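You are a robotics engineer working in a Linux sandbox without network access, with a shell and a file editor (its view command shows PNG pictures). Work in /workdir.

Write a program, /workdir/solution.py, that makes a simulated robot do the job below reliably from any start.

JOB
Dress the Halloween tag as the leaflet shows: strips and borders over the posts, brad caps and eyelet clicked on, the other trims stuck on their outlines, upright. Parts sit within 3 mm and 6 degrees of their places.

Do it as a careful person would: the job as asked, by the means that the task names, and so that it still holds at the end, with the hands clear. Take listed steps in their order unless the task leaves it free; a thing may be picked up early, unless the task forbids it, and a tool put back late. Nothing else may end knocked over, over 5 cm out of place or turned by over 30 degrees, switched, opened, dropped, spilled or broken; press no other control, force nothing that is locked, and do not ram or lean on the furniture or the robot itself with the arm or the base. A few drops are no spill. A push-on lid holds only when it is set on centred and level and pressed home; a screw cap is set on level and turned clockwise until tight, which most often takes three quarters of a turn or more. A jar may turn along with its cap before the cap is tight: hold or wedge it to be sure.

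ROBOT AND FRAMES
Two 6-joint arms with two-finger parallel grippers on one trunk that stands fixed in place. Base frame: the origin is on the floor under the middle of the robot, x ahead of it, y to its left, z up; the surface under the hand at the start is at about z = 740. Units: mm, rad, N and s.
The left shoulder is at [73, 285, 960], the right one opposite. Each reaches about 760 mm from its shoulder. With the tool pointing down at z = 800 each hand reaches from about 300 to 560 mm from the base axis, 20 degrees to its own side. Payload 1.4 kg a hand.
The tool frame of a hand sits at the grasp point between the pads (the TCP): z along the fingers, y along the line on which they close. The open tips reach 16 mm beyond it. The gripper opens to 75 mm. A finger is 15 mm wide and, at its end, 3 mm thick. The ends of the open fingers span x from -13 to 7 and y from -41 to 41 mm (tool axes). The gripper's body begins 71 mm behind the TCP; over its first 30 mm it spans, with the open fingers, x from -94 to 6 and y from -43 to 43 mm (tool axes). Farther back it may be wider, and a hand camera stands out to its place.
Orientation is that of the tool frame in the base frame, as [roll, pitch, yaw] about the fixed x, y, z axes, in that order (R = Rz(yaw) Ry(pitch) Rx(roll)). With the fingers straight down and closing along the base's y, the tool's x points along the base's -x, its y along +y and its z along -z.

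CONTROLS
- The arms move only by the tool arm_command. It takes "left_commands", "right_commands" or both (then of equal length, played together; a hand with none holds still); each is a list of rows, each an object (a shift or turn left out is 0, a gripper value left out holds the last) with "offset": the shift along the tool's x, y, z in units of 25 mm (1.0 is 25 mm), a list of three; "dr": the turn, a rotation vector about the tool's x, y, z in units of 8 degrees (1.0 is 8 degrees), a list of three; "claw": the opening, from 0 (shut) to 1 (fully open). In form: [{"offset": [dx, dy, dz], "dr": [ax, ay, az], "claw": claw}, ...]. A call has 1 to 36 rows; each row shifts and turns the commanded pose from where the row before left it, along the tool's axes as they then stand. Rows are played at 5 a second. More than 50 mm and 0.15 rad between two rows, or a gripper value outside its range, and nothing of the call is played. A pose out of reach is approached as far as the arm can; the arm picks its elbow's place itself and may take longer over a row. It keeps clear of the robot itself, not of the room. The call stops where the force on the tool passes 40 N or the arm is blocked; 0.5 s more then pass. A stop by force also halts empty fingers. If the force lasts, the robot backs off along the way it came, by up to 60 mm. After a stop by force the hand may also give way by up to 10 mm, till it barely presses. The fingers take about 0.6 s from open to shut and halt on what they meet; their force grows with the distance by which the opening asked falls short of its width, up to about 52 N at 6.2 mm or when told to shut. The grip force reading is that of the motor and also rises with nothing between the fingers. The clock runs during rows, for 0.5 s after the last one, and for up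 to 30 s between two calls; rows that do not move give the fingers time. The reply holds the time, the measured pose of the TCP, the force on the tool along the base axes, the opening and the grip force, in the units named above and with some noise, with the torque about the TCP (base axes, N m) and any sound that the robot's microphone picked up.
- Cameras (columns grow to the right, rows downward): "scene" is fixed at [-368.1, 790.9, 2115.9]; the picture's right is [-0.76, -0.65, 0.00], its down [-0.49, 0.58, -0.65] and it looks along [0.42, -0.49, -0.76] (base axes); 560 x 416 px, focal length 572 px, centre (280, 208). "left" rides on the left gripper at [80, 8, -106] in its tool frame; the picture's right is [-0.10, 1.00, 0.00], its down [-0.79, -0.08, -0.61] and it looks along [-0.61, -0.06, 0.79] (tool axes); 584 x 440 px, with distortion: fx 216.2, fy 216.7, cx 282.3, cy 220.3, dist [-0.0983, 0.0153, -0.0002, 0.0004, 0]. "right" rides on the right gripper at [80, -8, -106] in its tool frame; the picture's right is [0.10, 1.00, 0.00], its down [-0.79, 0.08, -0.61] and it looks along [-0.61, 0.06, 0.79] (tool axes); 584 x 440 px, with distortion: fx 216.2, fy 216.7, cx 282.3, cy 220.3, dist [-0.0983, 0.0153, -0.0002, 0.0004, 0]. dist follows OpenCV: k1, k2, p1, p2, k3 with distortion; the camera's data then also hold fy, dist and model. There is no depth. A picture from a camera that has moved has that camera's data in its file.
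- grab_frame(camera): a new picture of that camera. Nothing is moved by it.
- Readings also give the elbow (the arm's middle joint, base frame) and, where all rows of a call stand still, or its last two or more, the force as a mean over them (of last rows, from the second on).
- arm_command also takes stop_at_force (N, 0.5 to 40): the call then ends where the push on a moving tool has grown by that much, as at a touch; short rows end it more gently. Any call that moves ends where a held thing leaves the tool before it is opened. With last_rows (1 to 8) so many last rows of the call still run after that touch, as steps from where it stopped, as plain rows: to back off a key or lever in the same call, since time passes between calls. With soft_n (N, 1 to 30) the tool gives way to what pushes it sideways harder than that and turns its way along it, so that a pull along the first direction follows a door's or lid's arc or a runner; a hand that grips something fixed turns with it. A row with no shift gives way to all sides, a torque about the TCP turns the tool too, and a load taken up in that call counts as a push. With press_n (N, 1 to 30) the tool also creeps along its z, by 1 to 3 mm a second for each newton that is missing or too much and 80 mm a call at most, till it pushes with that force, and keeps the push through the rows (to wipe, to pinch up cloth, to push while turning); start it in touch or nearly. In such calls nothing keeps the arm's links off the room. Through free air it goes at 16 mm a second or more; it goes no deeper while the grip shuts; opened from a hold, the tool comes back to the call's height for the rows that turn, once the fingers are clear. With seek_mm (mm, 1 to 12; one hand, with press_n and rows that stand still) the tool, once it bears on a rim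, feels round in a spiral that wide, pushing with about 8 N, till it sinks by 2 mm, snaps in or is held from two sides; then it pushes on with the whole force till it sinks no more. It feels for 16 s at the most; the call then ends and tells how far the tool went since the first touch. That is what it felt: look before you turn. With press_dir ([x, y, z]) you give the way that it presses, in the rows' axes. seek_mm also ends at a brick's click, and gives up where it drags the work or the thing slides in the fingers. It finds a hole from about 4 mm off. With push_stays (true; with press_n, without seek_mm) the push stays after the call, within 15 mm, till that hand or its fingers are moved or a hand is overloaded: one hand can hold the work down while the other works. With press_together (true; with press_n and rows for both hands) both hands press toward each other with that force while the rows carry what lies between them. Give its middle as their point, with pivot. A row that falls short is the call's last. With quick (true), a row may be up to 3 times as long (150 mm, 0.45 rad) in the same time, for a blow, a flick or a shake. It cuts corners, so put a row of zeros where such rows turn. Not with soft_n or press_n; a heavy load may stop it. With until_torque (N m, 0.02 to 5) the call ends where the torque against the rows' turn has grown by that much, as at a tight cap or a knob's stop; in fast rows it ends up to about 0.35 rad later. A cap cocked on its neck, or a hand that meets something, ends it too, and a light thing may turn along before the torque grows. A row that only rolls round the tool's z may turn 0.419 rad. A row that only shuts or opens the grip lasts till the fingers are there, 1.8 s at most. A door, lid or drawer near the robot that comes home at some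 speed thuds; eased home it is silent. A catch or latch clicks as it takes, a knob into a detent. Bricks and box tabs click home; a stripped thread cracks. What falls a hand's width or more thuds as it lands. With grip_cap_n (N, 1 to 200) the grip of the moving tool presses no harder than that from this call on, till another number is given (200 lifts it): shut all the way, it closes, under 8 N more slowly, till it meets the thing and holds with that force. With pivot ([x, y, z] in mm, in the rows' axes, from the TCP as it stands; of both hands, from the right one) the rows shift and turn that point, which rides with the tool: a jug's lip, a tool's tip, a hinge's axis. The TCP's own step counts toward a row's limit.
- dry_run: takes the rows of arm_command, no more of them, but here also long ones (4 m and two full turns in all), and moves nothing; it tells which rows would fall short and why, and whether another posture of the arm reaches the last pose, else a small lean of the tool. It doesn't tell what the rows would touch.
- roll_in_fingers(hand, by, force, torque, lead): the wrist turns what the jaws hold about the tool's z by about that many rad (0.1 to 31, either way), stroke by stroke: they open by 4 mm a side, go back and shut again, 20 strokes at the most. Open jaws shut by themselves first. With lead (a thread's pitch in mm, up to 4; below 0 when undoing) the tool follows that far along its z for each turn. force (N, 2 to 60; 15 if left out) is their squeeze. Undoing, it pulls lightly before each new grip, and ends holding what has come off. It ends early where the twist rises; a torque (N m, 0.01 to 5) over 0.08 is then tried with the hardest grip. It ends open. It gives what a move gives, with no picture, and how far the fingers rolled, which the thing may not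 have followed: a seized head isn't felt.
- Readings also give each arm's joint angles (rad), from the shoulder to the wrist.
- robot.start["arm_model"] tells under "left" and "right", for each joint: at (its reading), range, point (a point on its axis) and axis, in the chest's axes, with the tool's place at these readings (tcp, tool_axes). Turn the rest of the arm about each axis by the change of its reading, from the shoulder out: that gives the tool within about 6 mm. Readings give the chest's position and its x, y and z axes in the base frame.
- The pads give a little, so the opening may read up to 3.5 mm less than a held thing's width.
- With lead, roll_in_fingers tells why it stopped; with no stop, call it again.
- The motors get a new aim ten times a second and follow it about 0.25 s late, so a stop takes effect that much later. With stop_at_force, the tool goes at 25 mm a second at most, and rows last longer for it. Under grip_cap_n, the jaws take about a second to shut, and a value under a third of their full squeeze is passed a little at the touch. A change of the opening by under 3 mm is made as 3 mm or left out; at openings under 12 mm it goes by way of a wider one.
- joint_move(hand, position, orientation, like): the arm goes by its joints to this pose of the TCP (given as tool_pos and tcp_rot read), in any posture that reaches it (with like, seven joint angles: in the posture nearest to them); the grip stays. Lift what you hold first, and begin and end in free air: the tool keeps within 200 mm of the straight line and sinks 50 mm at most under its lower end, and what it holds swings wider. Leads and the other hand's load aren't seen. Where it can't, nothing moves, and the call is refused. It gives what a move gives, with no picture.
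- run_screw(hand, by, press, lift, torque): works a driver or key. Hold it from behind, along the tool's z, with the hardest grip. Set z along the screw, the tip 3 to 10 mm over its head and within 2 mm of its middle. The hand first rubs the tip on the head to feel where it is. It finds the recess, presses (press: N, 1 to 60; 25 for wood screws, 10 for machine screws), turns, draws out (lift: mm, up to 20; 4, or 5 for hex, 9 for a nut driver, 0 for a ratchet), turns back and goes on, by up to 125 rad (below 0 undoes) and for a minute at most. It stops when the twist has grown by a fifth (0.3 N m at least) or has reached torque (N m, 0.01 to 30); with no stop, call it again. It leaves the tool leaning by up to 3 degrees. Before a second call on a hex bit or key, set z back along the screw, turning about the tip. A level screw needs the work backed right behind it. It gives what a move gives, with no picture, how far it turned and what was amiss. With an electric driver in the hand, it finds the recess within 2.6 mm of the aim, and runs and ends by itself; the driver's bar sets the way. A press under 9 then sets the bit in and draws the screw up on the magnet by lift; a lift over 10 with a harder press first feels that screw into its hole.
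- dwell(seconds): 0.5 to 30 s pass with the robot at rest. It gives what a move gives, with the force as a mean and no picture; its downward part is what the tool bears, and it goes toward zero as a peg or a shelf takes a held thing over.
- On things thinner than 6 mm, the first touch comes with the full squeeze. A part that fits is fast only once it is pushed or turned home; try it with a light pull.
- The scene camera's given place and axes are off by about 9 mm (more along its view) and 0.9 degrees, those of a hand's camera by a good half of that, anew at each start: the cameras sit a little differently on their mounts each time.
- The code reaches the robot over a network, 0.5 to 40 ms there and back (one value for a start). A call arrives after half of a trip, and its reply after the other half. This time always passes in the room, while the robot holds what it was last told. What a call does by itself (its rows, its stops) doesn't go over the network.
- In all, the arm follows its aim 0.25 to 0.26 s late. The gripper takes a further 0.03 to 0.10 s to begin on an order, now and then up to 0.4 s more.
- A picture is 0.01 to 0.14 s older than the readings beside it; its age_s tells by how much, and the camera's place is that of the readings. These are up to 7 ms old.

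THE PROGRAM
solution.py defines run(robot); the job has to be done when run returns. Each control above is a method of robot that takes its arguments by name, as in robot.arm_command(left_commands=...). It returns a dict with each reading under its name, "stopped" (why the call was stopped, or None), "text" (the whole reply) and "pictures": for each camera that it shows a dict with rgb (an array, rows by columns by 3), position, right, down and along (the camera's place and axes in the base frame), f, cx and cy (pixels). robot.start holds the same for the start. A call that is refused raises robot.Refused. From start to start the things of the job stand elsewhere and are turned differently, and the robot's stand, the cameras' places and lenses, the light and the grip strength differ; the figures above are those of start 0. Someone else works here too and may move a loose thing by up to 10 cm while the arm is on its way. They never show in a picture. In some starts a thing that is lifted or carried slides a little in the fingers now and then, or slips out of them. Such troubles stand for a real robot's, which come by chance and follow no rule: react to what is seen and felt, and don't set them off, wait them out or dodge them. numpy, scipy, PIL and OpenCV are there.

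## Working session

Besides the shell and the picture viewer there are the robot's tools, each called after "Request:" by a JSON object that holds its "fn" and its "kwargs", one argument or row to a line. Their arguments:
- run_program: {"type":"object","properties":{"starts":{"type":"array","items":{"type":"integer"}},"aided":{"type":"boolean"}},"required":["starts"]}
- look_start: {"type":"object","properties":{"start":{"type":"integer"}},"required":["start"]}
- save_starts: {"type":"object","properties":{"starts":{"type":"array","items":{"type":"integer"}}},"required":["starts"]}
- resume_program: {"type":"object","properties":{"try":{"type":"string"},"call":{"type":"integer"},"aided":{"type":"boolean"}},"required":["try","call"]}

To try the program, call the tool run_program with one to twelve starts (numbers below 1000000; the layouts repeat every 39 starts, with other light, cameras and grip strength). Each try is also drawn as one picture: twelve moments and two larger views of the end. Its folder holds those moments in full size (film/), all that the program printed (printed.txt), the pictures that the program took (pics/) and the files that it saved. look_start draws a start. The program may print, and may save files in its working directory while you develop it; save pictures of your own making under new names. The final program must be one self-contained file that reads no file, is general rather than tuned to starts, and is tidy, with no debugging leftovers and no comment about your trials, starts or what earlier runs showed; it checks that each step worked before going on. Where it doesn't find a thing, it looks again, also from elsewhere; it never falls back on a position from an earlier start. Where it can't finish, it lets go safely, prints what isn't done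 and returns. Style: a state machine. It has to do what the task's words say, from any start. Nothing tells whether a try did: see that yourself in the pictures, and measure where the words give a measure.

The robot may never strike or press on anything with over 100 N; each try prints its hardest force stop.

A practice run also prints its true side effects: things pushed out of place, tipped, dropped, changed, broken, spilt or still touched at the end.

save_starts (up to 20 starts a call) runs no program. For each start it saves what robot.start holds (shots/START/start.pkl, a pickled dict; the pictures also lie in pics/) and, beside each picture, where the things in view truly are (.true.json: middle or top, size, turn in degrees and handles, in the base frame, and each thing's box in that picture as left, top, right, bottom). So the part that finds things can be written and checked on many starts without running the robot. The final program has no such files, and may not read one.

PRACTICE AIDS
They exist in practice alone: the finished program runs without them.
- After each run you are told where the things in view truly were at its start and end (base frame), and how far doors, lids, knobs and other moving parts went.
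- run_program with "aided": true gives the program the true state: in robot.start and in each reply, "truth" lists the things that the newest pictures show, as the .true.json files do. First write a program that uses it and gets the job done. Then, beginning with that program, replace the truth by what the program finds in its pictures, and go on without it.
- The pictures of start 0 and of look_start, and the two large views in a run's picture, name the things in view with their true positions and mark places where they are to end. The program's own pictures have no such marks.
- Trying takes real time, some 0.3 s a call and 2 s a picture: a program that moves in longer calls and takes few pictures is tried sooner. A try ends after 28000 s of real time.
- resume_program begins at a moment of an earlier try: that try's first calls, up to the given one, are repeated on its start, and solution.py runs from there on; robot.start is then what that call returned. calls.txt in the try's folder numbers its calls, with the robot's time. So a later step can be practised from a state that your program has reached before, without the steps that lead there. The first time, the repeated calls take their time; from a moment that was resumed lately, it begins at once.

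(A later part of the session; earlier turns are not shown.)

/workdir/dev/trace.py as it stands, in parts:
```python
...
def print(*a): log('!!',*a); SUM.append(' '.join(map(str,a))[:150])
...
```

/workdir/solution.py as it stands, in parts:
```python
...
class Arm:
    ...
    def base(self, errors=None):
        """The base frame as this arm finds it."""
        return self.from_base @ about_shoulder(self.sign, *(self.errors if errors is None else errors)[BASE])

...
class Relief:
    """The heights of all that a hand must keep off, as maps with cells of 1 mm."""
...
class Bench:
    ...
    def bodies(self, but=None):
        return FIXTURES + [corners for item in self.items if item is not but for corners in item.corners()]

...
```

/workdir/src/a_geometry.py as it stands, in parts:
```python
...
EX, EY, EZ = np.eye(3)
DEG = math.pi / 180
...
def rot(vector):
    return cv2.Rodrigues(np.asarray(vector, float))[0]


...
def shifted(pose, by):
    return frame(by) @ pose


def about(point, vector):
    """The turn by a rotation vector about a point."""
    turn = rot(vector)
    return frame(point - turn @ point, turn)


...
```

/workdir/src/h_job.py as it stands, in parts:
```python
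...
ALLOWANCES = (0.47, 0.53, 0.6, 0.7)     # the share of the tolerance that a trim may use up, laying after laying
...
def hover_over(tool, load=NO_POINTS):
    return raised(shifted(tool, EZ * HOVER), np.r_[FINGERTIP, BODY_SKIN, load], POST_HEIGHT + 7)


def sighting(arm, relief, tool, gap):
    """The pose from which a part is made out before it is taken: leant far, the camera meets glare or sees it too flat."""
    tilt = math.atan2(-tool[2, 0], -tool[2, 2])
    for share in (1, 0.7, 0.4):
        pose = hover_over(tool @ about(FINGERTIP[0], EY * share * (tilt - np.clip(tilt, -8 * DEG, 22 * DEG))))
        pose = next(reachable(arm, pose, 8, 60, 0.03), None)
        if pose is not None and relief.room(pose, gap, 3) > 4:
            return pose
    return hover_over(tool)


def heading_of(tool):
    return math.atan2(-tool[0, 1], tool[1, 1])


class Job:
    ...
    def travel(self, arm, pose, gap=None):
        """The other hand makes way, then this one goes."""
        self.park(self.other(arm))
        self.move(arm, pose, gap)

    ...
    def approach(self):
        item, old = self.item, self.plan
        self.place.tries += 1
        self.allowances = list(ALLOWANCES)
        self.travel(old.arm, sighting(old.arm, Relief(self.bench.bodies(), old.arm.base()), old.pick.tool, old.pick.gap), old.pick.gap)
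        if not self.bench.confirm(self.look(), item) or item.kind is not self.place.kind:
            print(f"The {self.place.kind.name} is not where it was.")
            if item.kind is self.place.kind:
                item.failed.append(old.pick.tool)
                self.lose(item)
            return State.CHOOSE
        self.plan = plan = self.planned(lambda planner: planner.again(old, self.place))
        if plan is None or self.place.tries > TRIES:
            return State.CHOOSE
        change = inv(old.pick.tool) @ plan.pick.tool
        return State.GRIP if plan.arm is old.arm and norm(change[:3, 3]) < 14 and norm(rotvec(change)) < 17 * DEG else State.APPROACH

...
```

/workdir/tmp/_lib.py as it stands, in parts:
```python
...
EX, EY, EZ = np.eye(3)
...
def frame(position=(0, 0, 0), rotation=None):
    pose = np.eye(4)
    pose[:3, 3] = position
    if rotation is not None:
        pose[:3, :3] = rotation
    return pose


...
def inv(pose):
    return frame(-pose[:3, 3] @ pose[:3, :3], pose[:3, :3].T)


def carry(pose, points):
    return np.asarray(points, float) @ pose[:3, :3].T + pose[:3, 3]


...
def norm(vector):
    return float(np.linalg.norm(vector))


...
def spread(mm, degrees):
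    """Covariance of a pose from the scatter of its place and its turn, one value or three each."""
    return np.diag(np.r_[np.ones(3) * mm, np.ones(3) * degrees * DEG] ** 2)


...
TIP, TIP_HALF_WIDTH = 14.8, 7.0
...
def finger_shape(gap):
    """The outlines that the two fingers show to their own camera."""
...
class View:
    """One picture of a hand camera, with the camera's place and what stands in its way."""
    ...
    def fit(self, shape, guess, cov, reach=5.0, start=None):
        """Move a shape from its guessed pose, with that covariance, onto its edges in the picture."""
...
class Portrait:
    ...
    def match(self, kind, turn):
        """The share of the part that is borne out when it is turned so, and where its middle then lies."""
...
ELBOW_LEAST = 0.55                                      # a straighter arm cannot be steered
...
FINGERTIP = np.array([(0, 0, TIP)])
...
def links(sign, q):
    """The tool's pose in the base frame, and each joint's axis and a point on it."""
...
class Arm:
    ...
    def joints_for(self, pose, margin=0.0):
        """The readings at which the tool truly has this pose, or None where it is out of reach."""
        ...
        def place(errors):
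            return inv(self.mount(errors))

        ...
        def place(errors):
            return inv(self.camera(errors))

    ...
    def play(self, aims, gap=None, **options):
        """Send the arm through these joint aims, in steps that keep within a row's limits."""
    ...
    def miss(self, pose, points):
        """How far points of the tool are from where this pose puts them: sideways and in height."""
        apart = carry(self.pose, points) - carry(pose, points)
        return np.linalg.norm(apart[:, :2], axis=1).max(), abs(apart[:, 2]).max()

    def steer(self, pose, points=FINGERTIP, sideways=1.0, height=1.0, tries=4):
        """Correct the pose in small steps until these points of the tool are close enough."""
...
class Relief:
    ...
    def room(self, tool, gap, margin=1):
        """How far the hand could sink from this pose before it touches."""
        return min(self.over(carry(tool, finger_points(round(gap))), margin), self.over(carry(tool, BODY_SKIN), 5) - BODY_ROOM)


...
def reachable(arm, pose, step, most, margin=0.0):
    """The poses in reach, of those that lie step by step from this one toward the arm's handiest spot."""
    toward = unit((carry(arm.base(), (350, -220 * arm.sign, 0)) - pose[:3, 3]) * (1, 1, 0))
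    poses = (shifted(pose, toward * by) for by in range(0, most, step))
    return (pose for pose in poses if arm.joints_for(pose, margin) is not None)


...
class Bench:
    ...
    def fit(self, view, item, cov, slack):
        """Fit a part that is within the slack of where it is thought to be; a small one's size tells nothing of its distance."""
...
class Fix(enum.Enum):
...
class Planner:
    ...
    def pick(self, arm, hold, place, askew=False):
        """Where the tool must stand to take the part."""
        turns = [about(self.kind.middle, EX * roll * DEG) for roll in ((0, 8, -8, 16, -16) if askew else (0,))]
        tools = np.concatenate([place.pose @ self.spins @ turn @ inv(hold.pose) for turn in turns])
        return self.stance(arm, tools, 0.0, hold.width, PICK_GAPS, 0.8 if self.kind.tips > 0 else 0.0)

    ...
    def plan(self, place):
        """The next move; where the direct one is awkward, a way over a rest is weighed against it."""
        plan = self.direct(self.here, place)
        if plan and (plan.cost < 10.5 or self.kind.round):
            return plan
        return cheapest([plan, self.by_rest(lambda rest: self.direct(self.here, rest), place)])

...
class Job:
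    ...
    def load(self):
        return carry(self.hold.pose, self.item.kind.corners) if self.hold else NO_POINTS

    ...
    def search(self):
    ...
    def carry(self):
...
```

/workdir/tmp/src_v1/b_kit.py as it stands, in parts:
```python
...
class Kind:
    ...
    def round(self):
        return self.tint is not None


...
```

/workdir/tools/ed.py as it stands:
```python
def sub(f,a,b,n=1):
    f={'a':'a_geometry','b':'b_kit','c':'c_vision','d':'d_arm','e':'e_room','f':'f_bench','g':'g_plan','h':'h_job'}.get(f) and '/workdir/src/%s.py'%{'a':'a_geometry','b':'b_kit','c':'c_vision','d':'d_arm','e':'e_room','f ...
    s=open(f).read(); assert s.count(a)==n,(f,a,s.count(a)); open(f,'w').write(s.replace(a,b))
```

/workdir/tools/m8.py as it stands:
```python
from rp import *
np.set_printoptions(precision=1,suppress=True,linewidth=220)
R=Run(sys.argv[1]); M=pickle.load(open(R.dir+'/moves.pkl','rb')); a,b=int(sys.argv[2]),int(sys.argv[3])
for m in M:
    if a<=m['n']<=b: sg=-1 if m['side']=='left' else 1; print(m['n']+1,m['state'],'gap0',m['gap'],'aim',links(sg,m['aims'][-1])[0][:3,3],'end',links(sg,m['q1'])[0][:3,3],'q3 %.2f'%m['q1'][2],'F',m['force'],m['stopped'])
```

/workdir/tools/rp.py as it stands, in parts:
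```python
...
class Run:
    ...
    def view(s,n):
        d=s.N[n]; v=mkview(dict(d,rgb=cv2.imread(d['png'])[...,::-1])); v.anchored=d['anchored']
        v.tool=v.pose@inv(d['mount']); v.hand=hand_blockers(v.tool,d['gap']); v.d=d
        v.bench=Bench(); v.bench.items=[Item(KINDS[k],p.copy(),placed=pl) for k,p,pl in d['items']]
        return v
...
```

```bash
cd /workdir/tools; python m8.py 041_start432 168 177; grep -v "SLOW" ../runs/041_start432/trace.txt | awk '/\[181 t251/{f=1} f' | cut -c1-170 | head -12; cat > f1.py <<'E'
from rp import *
np.set_printoptions(precision=1,suppress=True,linewidth=220)
for name in sys.argv[1:]:
  for d in sorted(glob.glob('/workdir/runs/'+name+'*')):
    R=Run(d.split('/')[-1]); out=[]
    for side in('left','right'):
        V=[v for v in R.V if v['side']==side]; L=[]
        for v in [v for v in V if v['state'] in('wake','approach','search')][:12:2]:
            w=View(dict(rgb=cv2.imread(v['png'])[...,::-1],f=v['focal'][0],fy=v['focal'][1],cx=v['centre'][0]+.5,cy=v['centre'][1]+.5,dist=v['dist']))
            g=inv(v['mount']); f=max((w.fit(finger_shape(v['gap']),g,spread((4,4,6),.4),8,g@frame(EZ*z)) for z in(0,-4,4)),key=lambda f:f.score)
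            L.append(carry(inv(g)@f.pose,(0,0,TIP))[2]-TIP)
        out.append('%s mount0 %s end %s tipz %s'%(side[0],V[0]['errors'][21:24],V[-1]['errors'][21:24],np.array(L)))
    print(d[-8:],' | '.join(out))
E
python f1.py 041_start4
```

```text
169 grip gap0 43.4 aim [569.6 380.6 797.9] end [566.7 377.6 790.7] q3 0.78 F [-2.1, 1.0, -0.5] None
170 grip gap0 43.4 aim [564.8 379.5 766.8] end [566.9 378.7 774.2] q3 0.80 F [-0.2, -0.8, 0.1] None
171 grip gap0 43.4 aim [566.6 379.5 771. ] end [567.3 378.7 772.6] q3 0.81 F [-0.1, -0.3, 0.8] None
173 grip gap0 43.4 aim [568.8 379.9 773.2] end [564.4 377.7 765.6] q3 0.84 F [-1.7, 0.3, -0.2] None
174 grip gap0 43.4 aim [571.7 381.7 783.5] end [567.3 379.9 773. ] q3 0.83 F [4.0, -0.7, -0.8] None
175 grip gap0 43.4 aim [571.7 381.7 783.5] end [571.  380.  782.1] q3 0.82 F [-0.2, 0.8, 0.3] None
176 recover gap0 0.0 aim [571.7 381.7 783.5] end [569.6 380.2 779.7] q3 0.83 F [-0.2, 0.6, -0.2] None
177 recover gap0 43.2 aim [573.  380.8 798.7] end [570.3 379.6 789.1] q3 0.80 F [0.0, 0.0, -0.5] None
[181 t251 r414 c18] GRIP 
     steer 0: [1.  0.5] -> [1.  0.5]
     steer 1: [0.7 2.9] -> [0.9 0.2]
   look #185 l tag=None tool [ 31.2 239.9  13.1] 90/0/-7
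     fit pumpkin border 0.90/0.87/154 moved [ 0.2 -1.4 -0.4] -> [ 33.  229.4   2.3] lean 1.0 yaw -0.1
     steer 4: [2.6 0.1] -> [0.8 1.2]
   look #193 l tag=None tool [ 32.3 238.9  33.2] 90/0/-7
     fit pumpkin border 0.69/0.67/119 moved [-0.6  0.3  0.8] -> [ 33.1 230.5  22.4] lean 2.3 yaw 0.3
     fit pumpkin border 0.83/0.82/142 moved [-1.2 -1.5  3.5] -> [ 32.5 228.8  25.1] lean 3.6 yaw -0.4
     hold True [ 8.3  0.5 10.8] anchors [ 32.9 280.5  24.   33.3 180.5  20.8] gap 27.7 TRUE-est [-2.1 -1.5  2.1] yaw -90 tilt 10
[193 t265 r437 c18] CARRY 
   look #196 l tag=0.89/420 d[-1.4  0.2 -0. ] tool [-103.6   12.1   37.8] 90/-2/-7
start432 l mount0 [-2.4 -2.3 -4.3] end [-1.9 -2.  -4.5] tipz [ 0.1  0.2 -0.3 -0.5 -0.7  0.6] | r mount0 [2.  3.6 3.3] end [2.  3.8 3.6] tipz [-0.1 -0.   0.1  0. ]
start433 l mount0 [-3.2 -0.7  4.2] end [-3.2 -0.5  4.7] tipz [-0.1 -0.2 -0.5  0.1  0.1 -0.3] | r mount0 [-0.9  2.8  1.5] end [-0.6  2.9  1.6] tipz [ 0.  -0.2 -0.  -0.   0.   0. ]
start438 l mount0 [ -2.5   4.7 -12.7] end [ -2.3   4.9 -12.8] tipz [ 0.1  0.4 -0.1 -0.8  0.2  0.1] | r mount0 [ 5.8 -2.6 -3.3] end [ 6.2 -2.4 -3.5] tipz [-0.1 -0.3 -0.5 -0.7]
start441 l mount0 [ 6.   0.8 -6.7] end [ 6.1  0.9 -6.5] tipz [ 0.1  0.2  0.1 -0.2  0.2  1.1] | r mount0 [-5.2 -0.9  3.6] end [-5.1 -0.9  3.9] tipz [ 0.1  0.2  0.2 -0.   0.4  0.2]
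start445 l mount0 [-4.  -3.6  4.1] end [-3.7 -3.5  4.8] tipz [ 0.1  0.1  0.2 -0.7  0.   0.6] | r mount0 [-7.2  0.8 -4. ] end [-6.9  1.1 -3.9] tipz [-0.1  0.3 -0.   0.3]
start449 l mount0 [-3.6  3.4  1.1] end [-3.9  3.6  1.2] tipz [ 0.   0.1  0.  -0.3  0.1 -0.4] | r mount0 [4.9 0.5 2.2] end [4.8 0.6 2.2] tipz [-0.  -0.1  0. ]
start454 l mount0 [ 1.1  1.1 -2.3] end [ 1.   1.5 -2. ] tipz [ 0.   0.4 -0.1 -0.1  0.1  0.9] | r mount0 [-2.5  3.7 -4.7] end [-1.3  3.9 -5. ] tipz [-0.1  0.   0.1 -0.5 -0.4 -0.2]
```

```bash
cd /workdir/tools; cat > m9.py <<'E'
from rp import *
np.set_printoptions(precision=1,suppress=True,linewidth=220)
G=[];Z=[]
for d in sorted(glob.glob('/workdir/runs/041*')+glob.glob('/workdir/runs/03[78]*')+glob.glob('/workdir/runs/040*')):
    try: M=pickle.load(open(d+'/moves.pkl','rb'))
    except Exception: continue
    for p,m in zip(M,M[1:]):
        if 'q1' not in m or p['side']!=m['side']: continue
        sg=-1 if m['side']=='left' else 1; P=lambda q:carry(links(sg,q)[0],FINGERTIP[0])
        if np.allclose(m['aims'],m['aim0']):
            G.append((m['state'],len(m['aims']),m['q0'][2],*(P(m['aim0'])-P(m['q0'])),*(P(m['q1'])-P(m['q0'])),len(p['aims']),*(P(p['q1'])-P(p['q0'])),d[-12:]+':%d'%(m['n']+1)))
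        elif len(m['aims'])==1 and np.allclose(m['aims'],m['q0']): Z.append((m['q0'][2],*(P(m['aim0'])-P(m['q0'])),*(P(m['q1'])-P(m['q0']))))
for st in('grip','release'):
    A=np.array([g[1:-1] for g in G if g[0]==st]); N=[g[-1] for g in G if g[0]==st]
    for lo,hi in((0,.7),(.7,.9),(.9,1.2),(1.2,3)):
        m=(A[:,1]>=lo)&(A[:,1]<hi); a=A[m]
        print(st,'q3',lo,hi,m.sum(),'dz pct',np.percentile(a[:,7],(0,5,25,50,75,95,100)),'dxy',np.percentile(norm(a[:,5:7],axis=1),(50,90,100)),'corr aim %.2f prev %.2f'%(np.corrcoef(a[:,4],a[:,7])[0,1],np.corrcoef(a[:,11],a[:,7])[0,1]))
    for k in np.argsort(-abs(A[:,7]))[:8]: print('   ',N[k],'q3 %.2f'%A[k,1],'aim-q',A[k,2:5],'moved',A[k,5:8],'prev rows',A[k,8],'prev moved',A[k,9:12])
Z=np.array(Z); print('to q',len(Z),np.percentile(Z[:,6],(0,5,25,50,75,95,100)),np.percentile(norm(Z[:,4:6],axis=1),(50,90,100)))
E
sed -i 's/norm(a\[:,5:7\],axis=1)/np.linalg.norm(a[:,5:7],axis=1)/; s/norm(Z\[:,4:6\],axis=1)/np.linalg.norm(Z[:,4:6],axis=1)/' m9.py; python m9.py
```

```text
grip q3 0 0.7 12 dz pct [-2.  -1.7 -0.5  0.4  2.1  3.6  4.6] dxy [1.2 1.9 2.5] corr aim 0.67 prev -0.07
grip q3 0.7 0.9 36 dz pct [-4.2 -2.6 -0.5  0.3  1.4  5.  16.3] dxy [ 1.1  2.3 12.2] corr aim 0.34 prev 0.33
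grip q3 0.9 1.2 116 dz pct [-2.9 -2.2 -0.8 -0.2  0.3  1.7  3.8] dxy [0.8 1.9 4.3] corr aim 0.56 prev 0.33
grip q3 1.2 3 162 dz pct [-3.8 -1.6 -0.6 -0.1  0.1  1.   1.8] dxy [0.9 1.9 4. ] corr aim 0.56 prev 0.59
    s/037_start3:160 q3 0.72 aim-q [-0.3  1.  -1.3] moved [12.1  1.1 16.3] prev rows 2.0 prev moved [-0.1 -1.  -0.3]
    041_start432:175 q3 0.83 aim-q [ 4.6  1.9 10.5] moved [3.9 0.1 9.1] prev rows 2.0 prev moved [3.1 2.3 7.4]
    /037_start30:446 q3 0.70 aim-q [ 2.4 -0.5  2.7] moved [2.4 0.9 4.6] prev rows 2.0 prev moved [ -3.8  -0.6 -11.4]
    041_start454:441 q3 0.88 aim-q [-1.3  0.5 -8.2] moved [ 0.7  0.  -4.2] prev rows 8.0 prev moved [ -1.9   0.2 -17.2]
    041_start433:137 q3 1.03 aim-q [2.5 0.5 5.5] moved [ 2.2 -0.1  3.8] prev rows 2.0 prev moved [-1.1  1.5  0.7]
    s/037_start3:404 q3 1.31 aim-q [-2.4 -1.4 -5.5] moved [-0.6 -0.1 -3.8] prev rows 8.0 prev moved [ -0.7  -0.1 -17.3]
    040_start399:152 q3 0.74 aim-q [-1.4  0.  -0.2] moved [-1.2  0.9  3.7] prev rows 1.0 prev moved [-0.3  0.5  0.2]
    041_start432:116 q3 0.98 aim-q [ 3.6 -0.6  4.6] moved [ 3.  -1.3  3.1] prev rows 2.0 prev moved [2.3 0.3 2.2]
release q3 0 0.7 11 dz pct [-0.3 -0.2  0.1  0.5  1.   2.1  2.1] dxy [0.7 1.6 1.9] corr aim 0.32 prev -0.09
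release q3 0.7 0.9 44 dz pct [-4.2 -1.1 -0.2  0.   0.5  2.3  4.4] dxy [0.6 1.7 2.2] corr aim 0.51 prev -0.14
release q3 0.9 1.2 133 dz pct [-2.9 -1.8 -0.1  0.   0.2  0.6  1.5] dxy [0.4 1.3 2.8] corr aim 0.15 prev -0.07
release q3 1.2 3 116 dz pct [-1.7 -0.5 -0.1  0.   0.1  0.8  1.2] dxy [0.3 1.7 4.9] corr aim 0.25 prev 0.36
    041_start438:209 q3 0.83 aim-q [-1.3 -0.4  0.8] moved [ 1.6 -0.7  4.4] prev rows 1.0 prev moved [ 1.3  0.4 -0.8]
    s/037_start2:581 q3 0.72 aim-q [-1.2  0.8 -2.6] moved [-1.1  1.9 -4.2] prev rows 1.0 prev moved [ 1.2 -0.8  2.6]
    s/037_start3:392 q3 1.02 aim-q [-1.4  1.1 -0. ] moved [-2.2 -0.8 -2.9] prev rows 1.0 prev moved [ 1.4 -1.1  0. ]
    s/037_start8:317 q3 0.99 aim-q [-0.1 -0.1 -0.2] moved [-1.4 -1.2 -2.8] prev rows 1.0 prev moved [0.1 0.1 0.2]
    041_start454:551 q3 0.72 aim-q [-1.6 -1.5  3.5] moved [0.  1.  2.8] prev rows 2.0 prev moved [-0.7  0.  -0.5]
    040_start393:67 q3 0.72 aim-q [ 1.3 -1.2  3.9] moved [ 1.1 -1.   2.4] prev rows 2.0 prev moved [ 0.6 -0.3  3.7]
    s/037_start8:352 q3 1.05 aim-q [-0.3 -1.5 -0.1] moved [-0.7 -1.6 -2.3] prev rows 1.0 prev moved [0.3 1.5 0.1]
    s/037_start9:216 q3 0.98 aim-q [ 0.2 -0.   0.1] moved [ 0.4 -0.8 -2.2] prev rows 1.0 prev moved [-0.2  0.  -0.1]
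to q 246 [-1.5 -0.6 -0.2  0.1  0.4  1.1  8.7] [0.5 1.5 3.4]
```

```bash
cd /workdir; python - <<'E'
import re,glob,numpy as np
from collections import defaultdict
S=defaultdict(list)
for f in sorted(glob.glob('runs/0[34]*/trace.txt')):
    if f<'runs/036': continue
    L=open(f).read().splitlines(); st=''
    for i,l in enumerate(L):
        m=re.match(r'\[\d+ t\d+.*?\] (\w+)',l)
        if m: st=m.group(1)
        m=re.match(r'\s+fit (.*?) ([\d.]+)/([\d.]+)/(\d+)',l)
        if m and st in('CHECK','INSPECT') and 'fault' in L[i+1]:
            t=re.search(r'fault .*? (None|[\d.]+) TRUE-est \[([^\]]*)\] yaw (-?\d+) tilt (\d+)',L[i+1]); tl=re.search(r'(-?\d+)/(-?\d+)/(-?\d+)$',L[i-1])
            if t: e=np.array(t.group(2).split(),float); S[m.group(1)].append((float(m.group(2)),int(tl.group(2)),t.group(1),round(float(np.linalg.norm(e)),1),int(t.group(4)),f[5:-10]))
for k,v in S.items():
    v.sort(); print(k,len(v),'median %.2f'%v[len(v)//2][0],v[:5])
E
```

```text
Traceback (most recent call last):
  File "<stdin>", line 13, in <module>
AttributeError: 'NoneType' object has no attribute 'group'
```

```bash
cd /workdir; cat > tools/c1.py <<'E'
import re,glob,sys,numpy as np
from collections import defaultdict
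S=defaultdict(list)
for f in sorted(glob.glob('/workdir/runs/0*/trace.txt')):
    if f[14:17]<sys.argv[1]: continue
    L=open(f).read().splitlines(); st=''
    for i,l in enumerate(L[:-1]):
        m=re.match(r'\[\d+ t\d+.*?\] (\w+)',l)
        if m: st=m.group(1)
        m=re.match(r'\s+fit (.*?) ([\d.]+)/([\d.]+)/(\d+)',l)
        if m and st in('CHECK','INSPECT') and 'fault' in L[i+1]:
            t=re.search(r'fault .*? (None|[\d.]+) TRUE-est \[([^\]]*)\] yaw (-?\d+) tilt (\d+)',L[i+1]); tl=re.search(r'(-?\d+)/(-?\d+)/(-?\d+)$',L[i-1])
            if t: e=np.array(t.group(2).split(),float); S[m.group(1)].append('%s t%s f%s e%.1f L%s %s'%(m.group(2),tl and tl.group(2),t.group(1),np.linalg.norm(e),t.group(4),f[14:-10].replace('_start',':')))
for k,v in S.items():
    v.sort(); print(k,len(v),'median',v[len(v)//2][:4],v[:5])
E
python tools/c1.py 036
```

```text
strip 39 median 0.91 ['0.76 t-1 f0.22 e1.3 L0 037:1', '0.79 t0 f0.72 e2.8 L0 037:2', '0.81 t0 f0.11 e0.8 L0 037:21', '0.81 t7 f0.13 e1.3 L0 041:432', '0.83 t-1 f0.14 e1.1 L0 037:30']
bone border 18 median 0.65 ['0.51 t35 f0.33 e6.3 L38 041:445', '0.57 t-8 f0.43 e2.0 L0 037:2', '0.59 t-7 f0.21 e1.7 L0 037:30', '0.61 t-16 f0.06 e0.6 L0 037:8', '0.62 t21 f0.16 e1.3 L0 037:22']
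pumpkin border 16 median 0.86 ['0.76 t2 f0.24 e1.8 L0 037:2', '0.80 t-1 f0.06 e0.4 L0 037:22', '0.82 t-10 f0.47 e2.2 L0 041:445', '0.82 t8 f0.17 e0.5 L0 041:454', '0.83 t8 f0.07 e1.0 L0 041:433']
cat picture 33 median 0.85 ['0.65 t20 f0.74 e1.0 L0 037:1', '0.66 t20 f0.81 e0.6 L0 037:37', '0.68 t19 f0.62 e1.5 L0 037:9', '0.68 t20 f0.67 e1.7 L0 040:399', '0.70 t5 f0.92 e1.0 L0 037:10']
bat 28 median 0.78 ['0.00 tNone fNone e0.9 L0 040:390', '0.43 t20 fNone e1.7 L0 037:1', '0.49 t14 f0.35 e0.9 L0 037:2', '0.50 t20 f0.31 e1.0 L0 037:8', '0.54 t16 f0.27 e0.7 L0 037:22']
poison label 24 median 1.00 ['0.79 t0 f1.59 e19.3 L0 041:39', '0.99 t5 f0.35 e0.5 L2 037:2', '0.99 t5 f0.83 e0.7 L0 037:37', '1.00 t-1 f0.43 e0.8 L0 037:3', '1.00 t-10 f0.94 e1.3 L0 037:10']
venom label 21 median 0.99 ['0.68 t0 f1.62 e22.8 L0 041:117', '0.96 t9 f0.89 e0.5 L0 037:3', '0.97 t16 f0.44 e0.7 L0 040:420', '0.97 t5 f0.9 e0.6 L0 037:3', '0.97 t9 f0.21 e0.8 L0 040:393']
orange rosette 13 median 0.90 ['0.15 t0 fNone e39.3 L0 041:78', '0.77 t19 f1.39 e0.5 L3 037:2', '0.83 t16 f0.54 e1.2 L0 037:30', '0.88 t19 f0.4 e0.8 L0 037:5', '0.89 t0 f0.45 e1.5 L0 037:22']
purple rosette 6 median 0.95 ['0.76 tNone f0.13 e0.6 L0 040:390', '0.81 tNone f0.13 e0.6 L0 040:390', '0.89 t1 f0.12 e0.9 L0 040:390', '0.95 t0 f0.46 e0.8 L0 037:21', '0.97 t16 f0.17 e0.6 L0 040:406']
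green rosette 5 median 0.84 ['0.81 tNone f0.21 e0.6 L0 040:390', '0.82 tNone f0.17 e0.7 L0 040:390', '0.84 t-1 f0.43 e0.7 L0 037:21', '0.87 t0 f0.13 e0.9 L0 037:22', '0.93 t0 f0.16 e0.7 L0 040:390']
```

```bash
cd /workdir; cp -r src tmp/src_bak3; cat > tmp/p1.py <<'E'
from ed import sub
sub('d','''    def push(self, point, forces):''','''    def settle(self, pose, points, sideways, height):
        """Steer, then take the lead off the aim, so that the hand stays where it is."""
        for _ in range(3):
            self.steer(pose, points, sideways, height)
            self.play([self.q])
            if (np.array(self.miss(pose, points)) < (sideways + 0.5, height + 0.7)).all():
                return

    def push(self, point, forces):''')
sub('h','''        arm.steer(tool, pads, 1.8, 0.8)
''','''        arm.settle(tool, pads, 1.5, 0.8)
''')
sub('h','''    for share in (1, 0.7, 0.4):
        pose = hover_over(tool @ about(FINGERTIP[0], EY * share * (tilt - np.clip(tilt, -8 * DEG, 22 * DEG))))
        pose = next(reachable(arm, pose, 8, 60, 0.03), None)
        if pose is not None and relief.room(pose, gap, 3) > 4:
            return pose
''','''    for share, back in itertools.product((1, 0.7, 0.4, 0), (0, 12, -12, 24)):
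        pose = hover_over(tool @ about(FINGERTIP[0], EY * share * (tilt - np.clip(tilt, -8 * DEG, 22 * DEG))))
        pose = shifted(pose, rot(EZ * heading_of(tool)) @ EX * -back)
        q = arm.joints_for(pose, 0.03)
        if q is not None and q[2] > ELBOW_STEADY and relief.room(pose, gap, 3) > 4:
            return pose
''')
sub('d','''ELBOW_LEAST = 0.55                                      # a straighter arm cannot be steered''','''ELBOW_STEADY, ELBOW_LEAST = 0.8, 0.55                   # a straighter arm wavers, and cannot be steered''')
sub('f','''    placed: bool = False
    failed: list = field(default_factory=list)      # the poses of the tool from which it could not be taken
''','''    placed: bool = False
''')
sub('f','''        self.items = []

''','''        self.items = []
        self.failed = collections.defaultdict(list)     # for each kind, the poses of the tool that did not work

''')
sub('g','''        self.arms, self.item, self.kind, self.margin = arms, item, item.kind, margin
''','''        self.arms, self.item, self.kind, self.margin, self.failed = arms, item, item.kind, margin, bench.failed[item.kind]
''')
sub('g','sum(map(like, self.item.failed))','sum(map(like, self.failed))')
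sub('h','''                item.failed.append(old.pick.tool)''','''                self.bench.failed[item.kind].append(old.pick.tool)''')
sub('h','''            self.item.failed.append(self.goal @ inv(self.hold.pose) if self.hold and self.goal is not None else self.plan.pick.tool)''',
'''            putting = self.hold and self.goal is not None
            self.bench.failed[self.item.kind].append(self.goal @ inv(self.hold.pose) if putting else self.plan.pick.tool)''')
sub('h','''        if not (fit.sure and view.anchored):
            return None''','''        if not (fit.sure and view.anchored) or place.fix is Fix.POSTS and fit.score < 0.56:
            return None''')
sub('h','''        for turn in (0, 60):
            if fault is None or turn == 0 and fault > 0.6:''','''        for turn in (0, 60, -60):
            if fault is None or turn == 0 and fault > 0.6:''')
E
PYTHONPATH=tools python tmp/p1.py; sed -n 1,22p src/a_geometry.py; grep -n "self.goal" src/h_job.py | head -30
```

```text
"""Dress the Halloween tag with two arms and their hand cameras.

All work is done in the tag's frame: the origin is the middle of its top face, x points
to the eyelet end, z up.  The tag's print tells each hand where it truly is; the kit's
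parts are known by their shapes and prints and are looked for in the pictures.
Lengths are in mm, angles in rad unless a name says degrees, poses are 4 x 4 matrices.
"""
import contextlib
import enum
import functools
import itertools
import math
from dataclasses import dataclass, field, replace

import cv2
import numpy as np
from scipy.linalg import block_diag
from scipy.spatial import ConvexHull
from scipy.spatial.transform import Rotation

cv2.setNumThreads(1)

72:        self.place = self.item = self.plan = self.hold = self.goal = self.opening = None
302:        self.goal, self.opening = put.tool @ self.hold.pose, put.gap
316:            goal = shifted(self.goal, rot(EZ * heading_of(arm.pose)) @ (*hop, 0))
339:        arm.glide(shifted(self.goal, EZ * 6) @ back, pitch=4)
340:        arm.steer(shifted(self.goal, EZ * 6) @ back, carry(self.hold.pose, self.item.kind.anchors), 2.0, 2.5)
342:            arm.glide(shifted(self.goal, EZ * -0.7) @ back, pitch=1.5, rest=1)
344:            self.align(shifted(self.goal, EZ * 1.2))
353:        item.pose = self.goal if place.fix is Fix.NONE else place.pose
410:            putting = self.hold and self.goal is not None
411:            self.bench.failed[self.item.kind].append(self.goal @ inv(self.hold.pose) if putting else self.plan.pick.tool)
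```

```bash
cd /workdir; cat > tmp/p2.py <<'E'
from ed import sub
import re
s=open('src/h_job.py').read()
a=s.index('def sighting('); b=s.index('def heading_of')
s=s[:a]+'''def sighting(arm, relief, pick, small):
    """The pose from which a part is made out before it is taken.

    Leant far, the camera meets glare or sees it too flat; a small part must stay in sight between the fingers.
    """
    tool = pick.tool
    tilt = math.atan2(-tool[2, 0], -tool[2, 2])
    for share in (1, 0.7, 0.4):
        steeper = hover_over(tool @ about(FINGERTIP[0], EY * share * (tilt - np.clip(tilt, -8 * DEG, 22 * DEG))))
        for pose in reachable(arm, steeper, 6, 30 if small else 60, 0.03):
            hidden = small and abs((pose - steeper)[:3, 3] @ tool[:3, 1]) > 6
            if not hidden and arm.joints_for(pose)[2] > ELBOW_STEADY and relief.room(pose, pick.gap, 3) > 4:
                return pose
    return hover_over(tool)


'''+s[b:]
open('src/h_job.py','w').write(s)
sub('h','''        self.allowances = list(ALLOWANCES)
        self.travel(old.arm, sighting(old.arm, Relief(self.bench.bodies(), old.arm.base()), old.pick.tool, old.pick.gap), old.pick.gap)
''','''        self.goal, self.allowances = None, list(ALLOWANCES)
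        relief = Relief(self.bench.bodies(), old.arm.base())
        self.travel(old.arm, sighting(old.arm, relief, old.pick, item.kind.radius < 25), old.pick.gap)
''')
sub('a','import contextlib\n','import collections\nimport contextlib\n')
E
PYTHONPATH=tools python tmp/p2.py; cat src/*.py dev/trace.py > solution.py; python -c "import ast;ast.parse(open('solution.py').read())"; cd tools; timeout 500 python g1.py "[1]" | tail -5
```

```text
1 [490. -15.] t 4/1.6 cat  l c9.5 -90/28/0>-90/28/0 | via(-153,-68,92) eyel l c12.7 -45/8/0>-30/8/0 | eyel r c10.5 -30/-33/0>45/47/0
```

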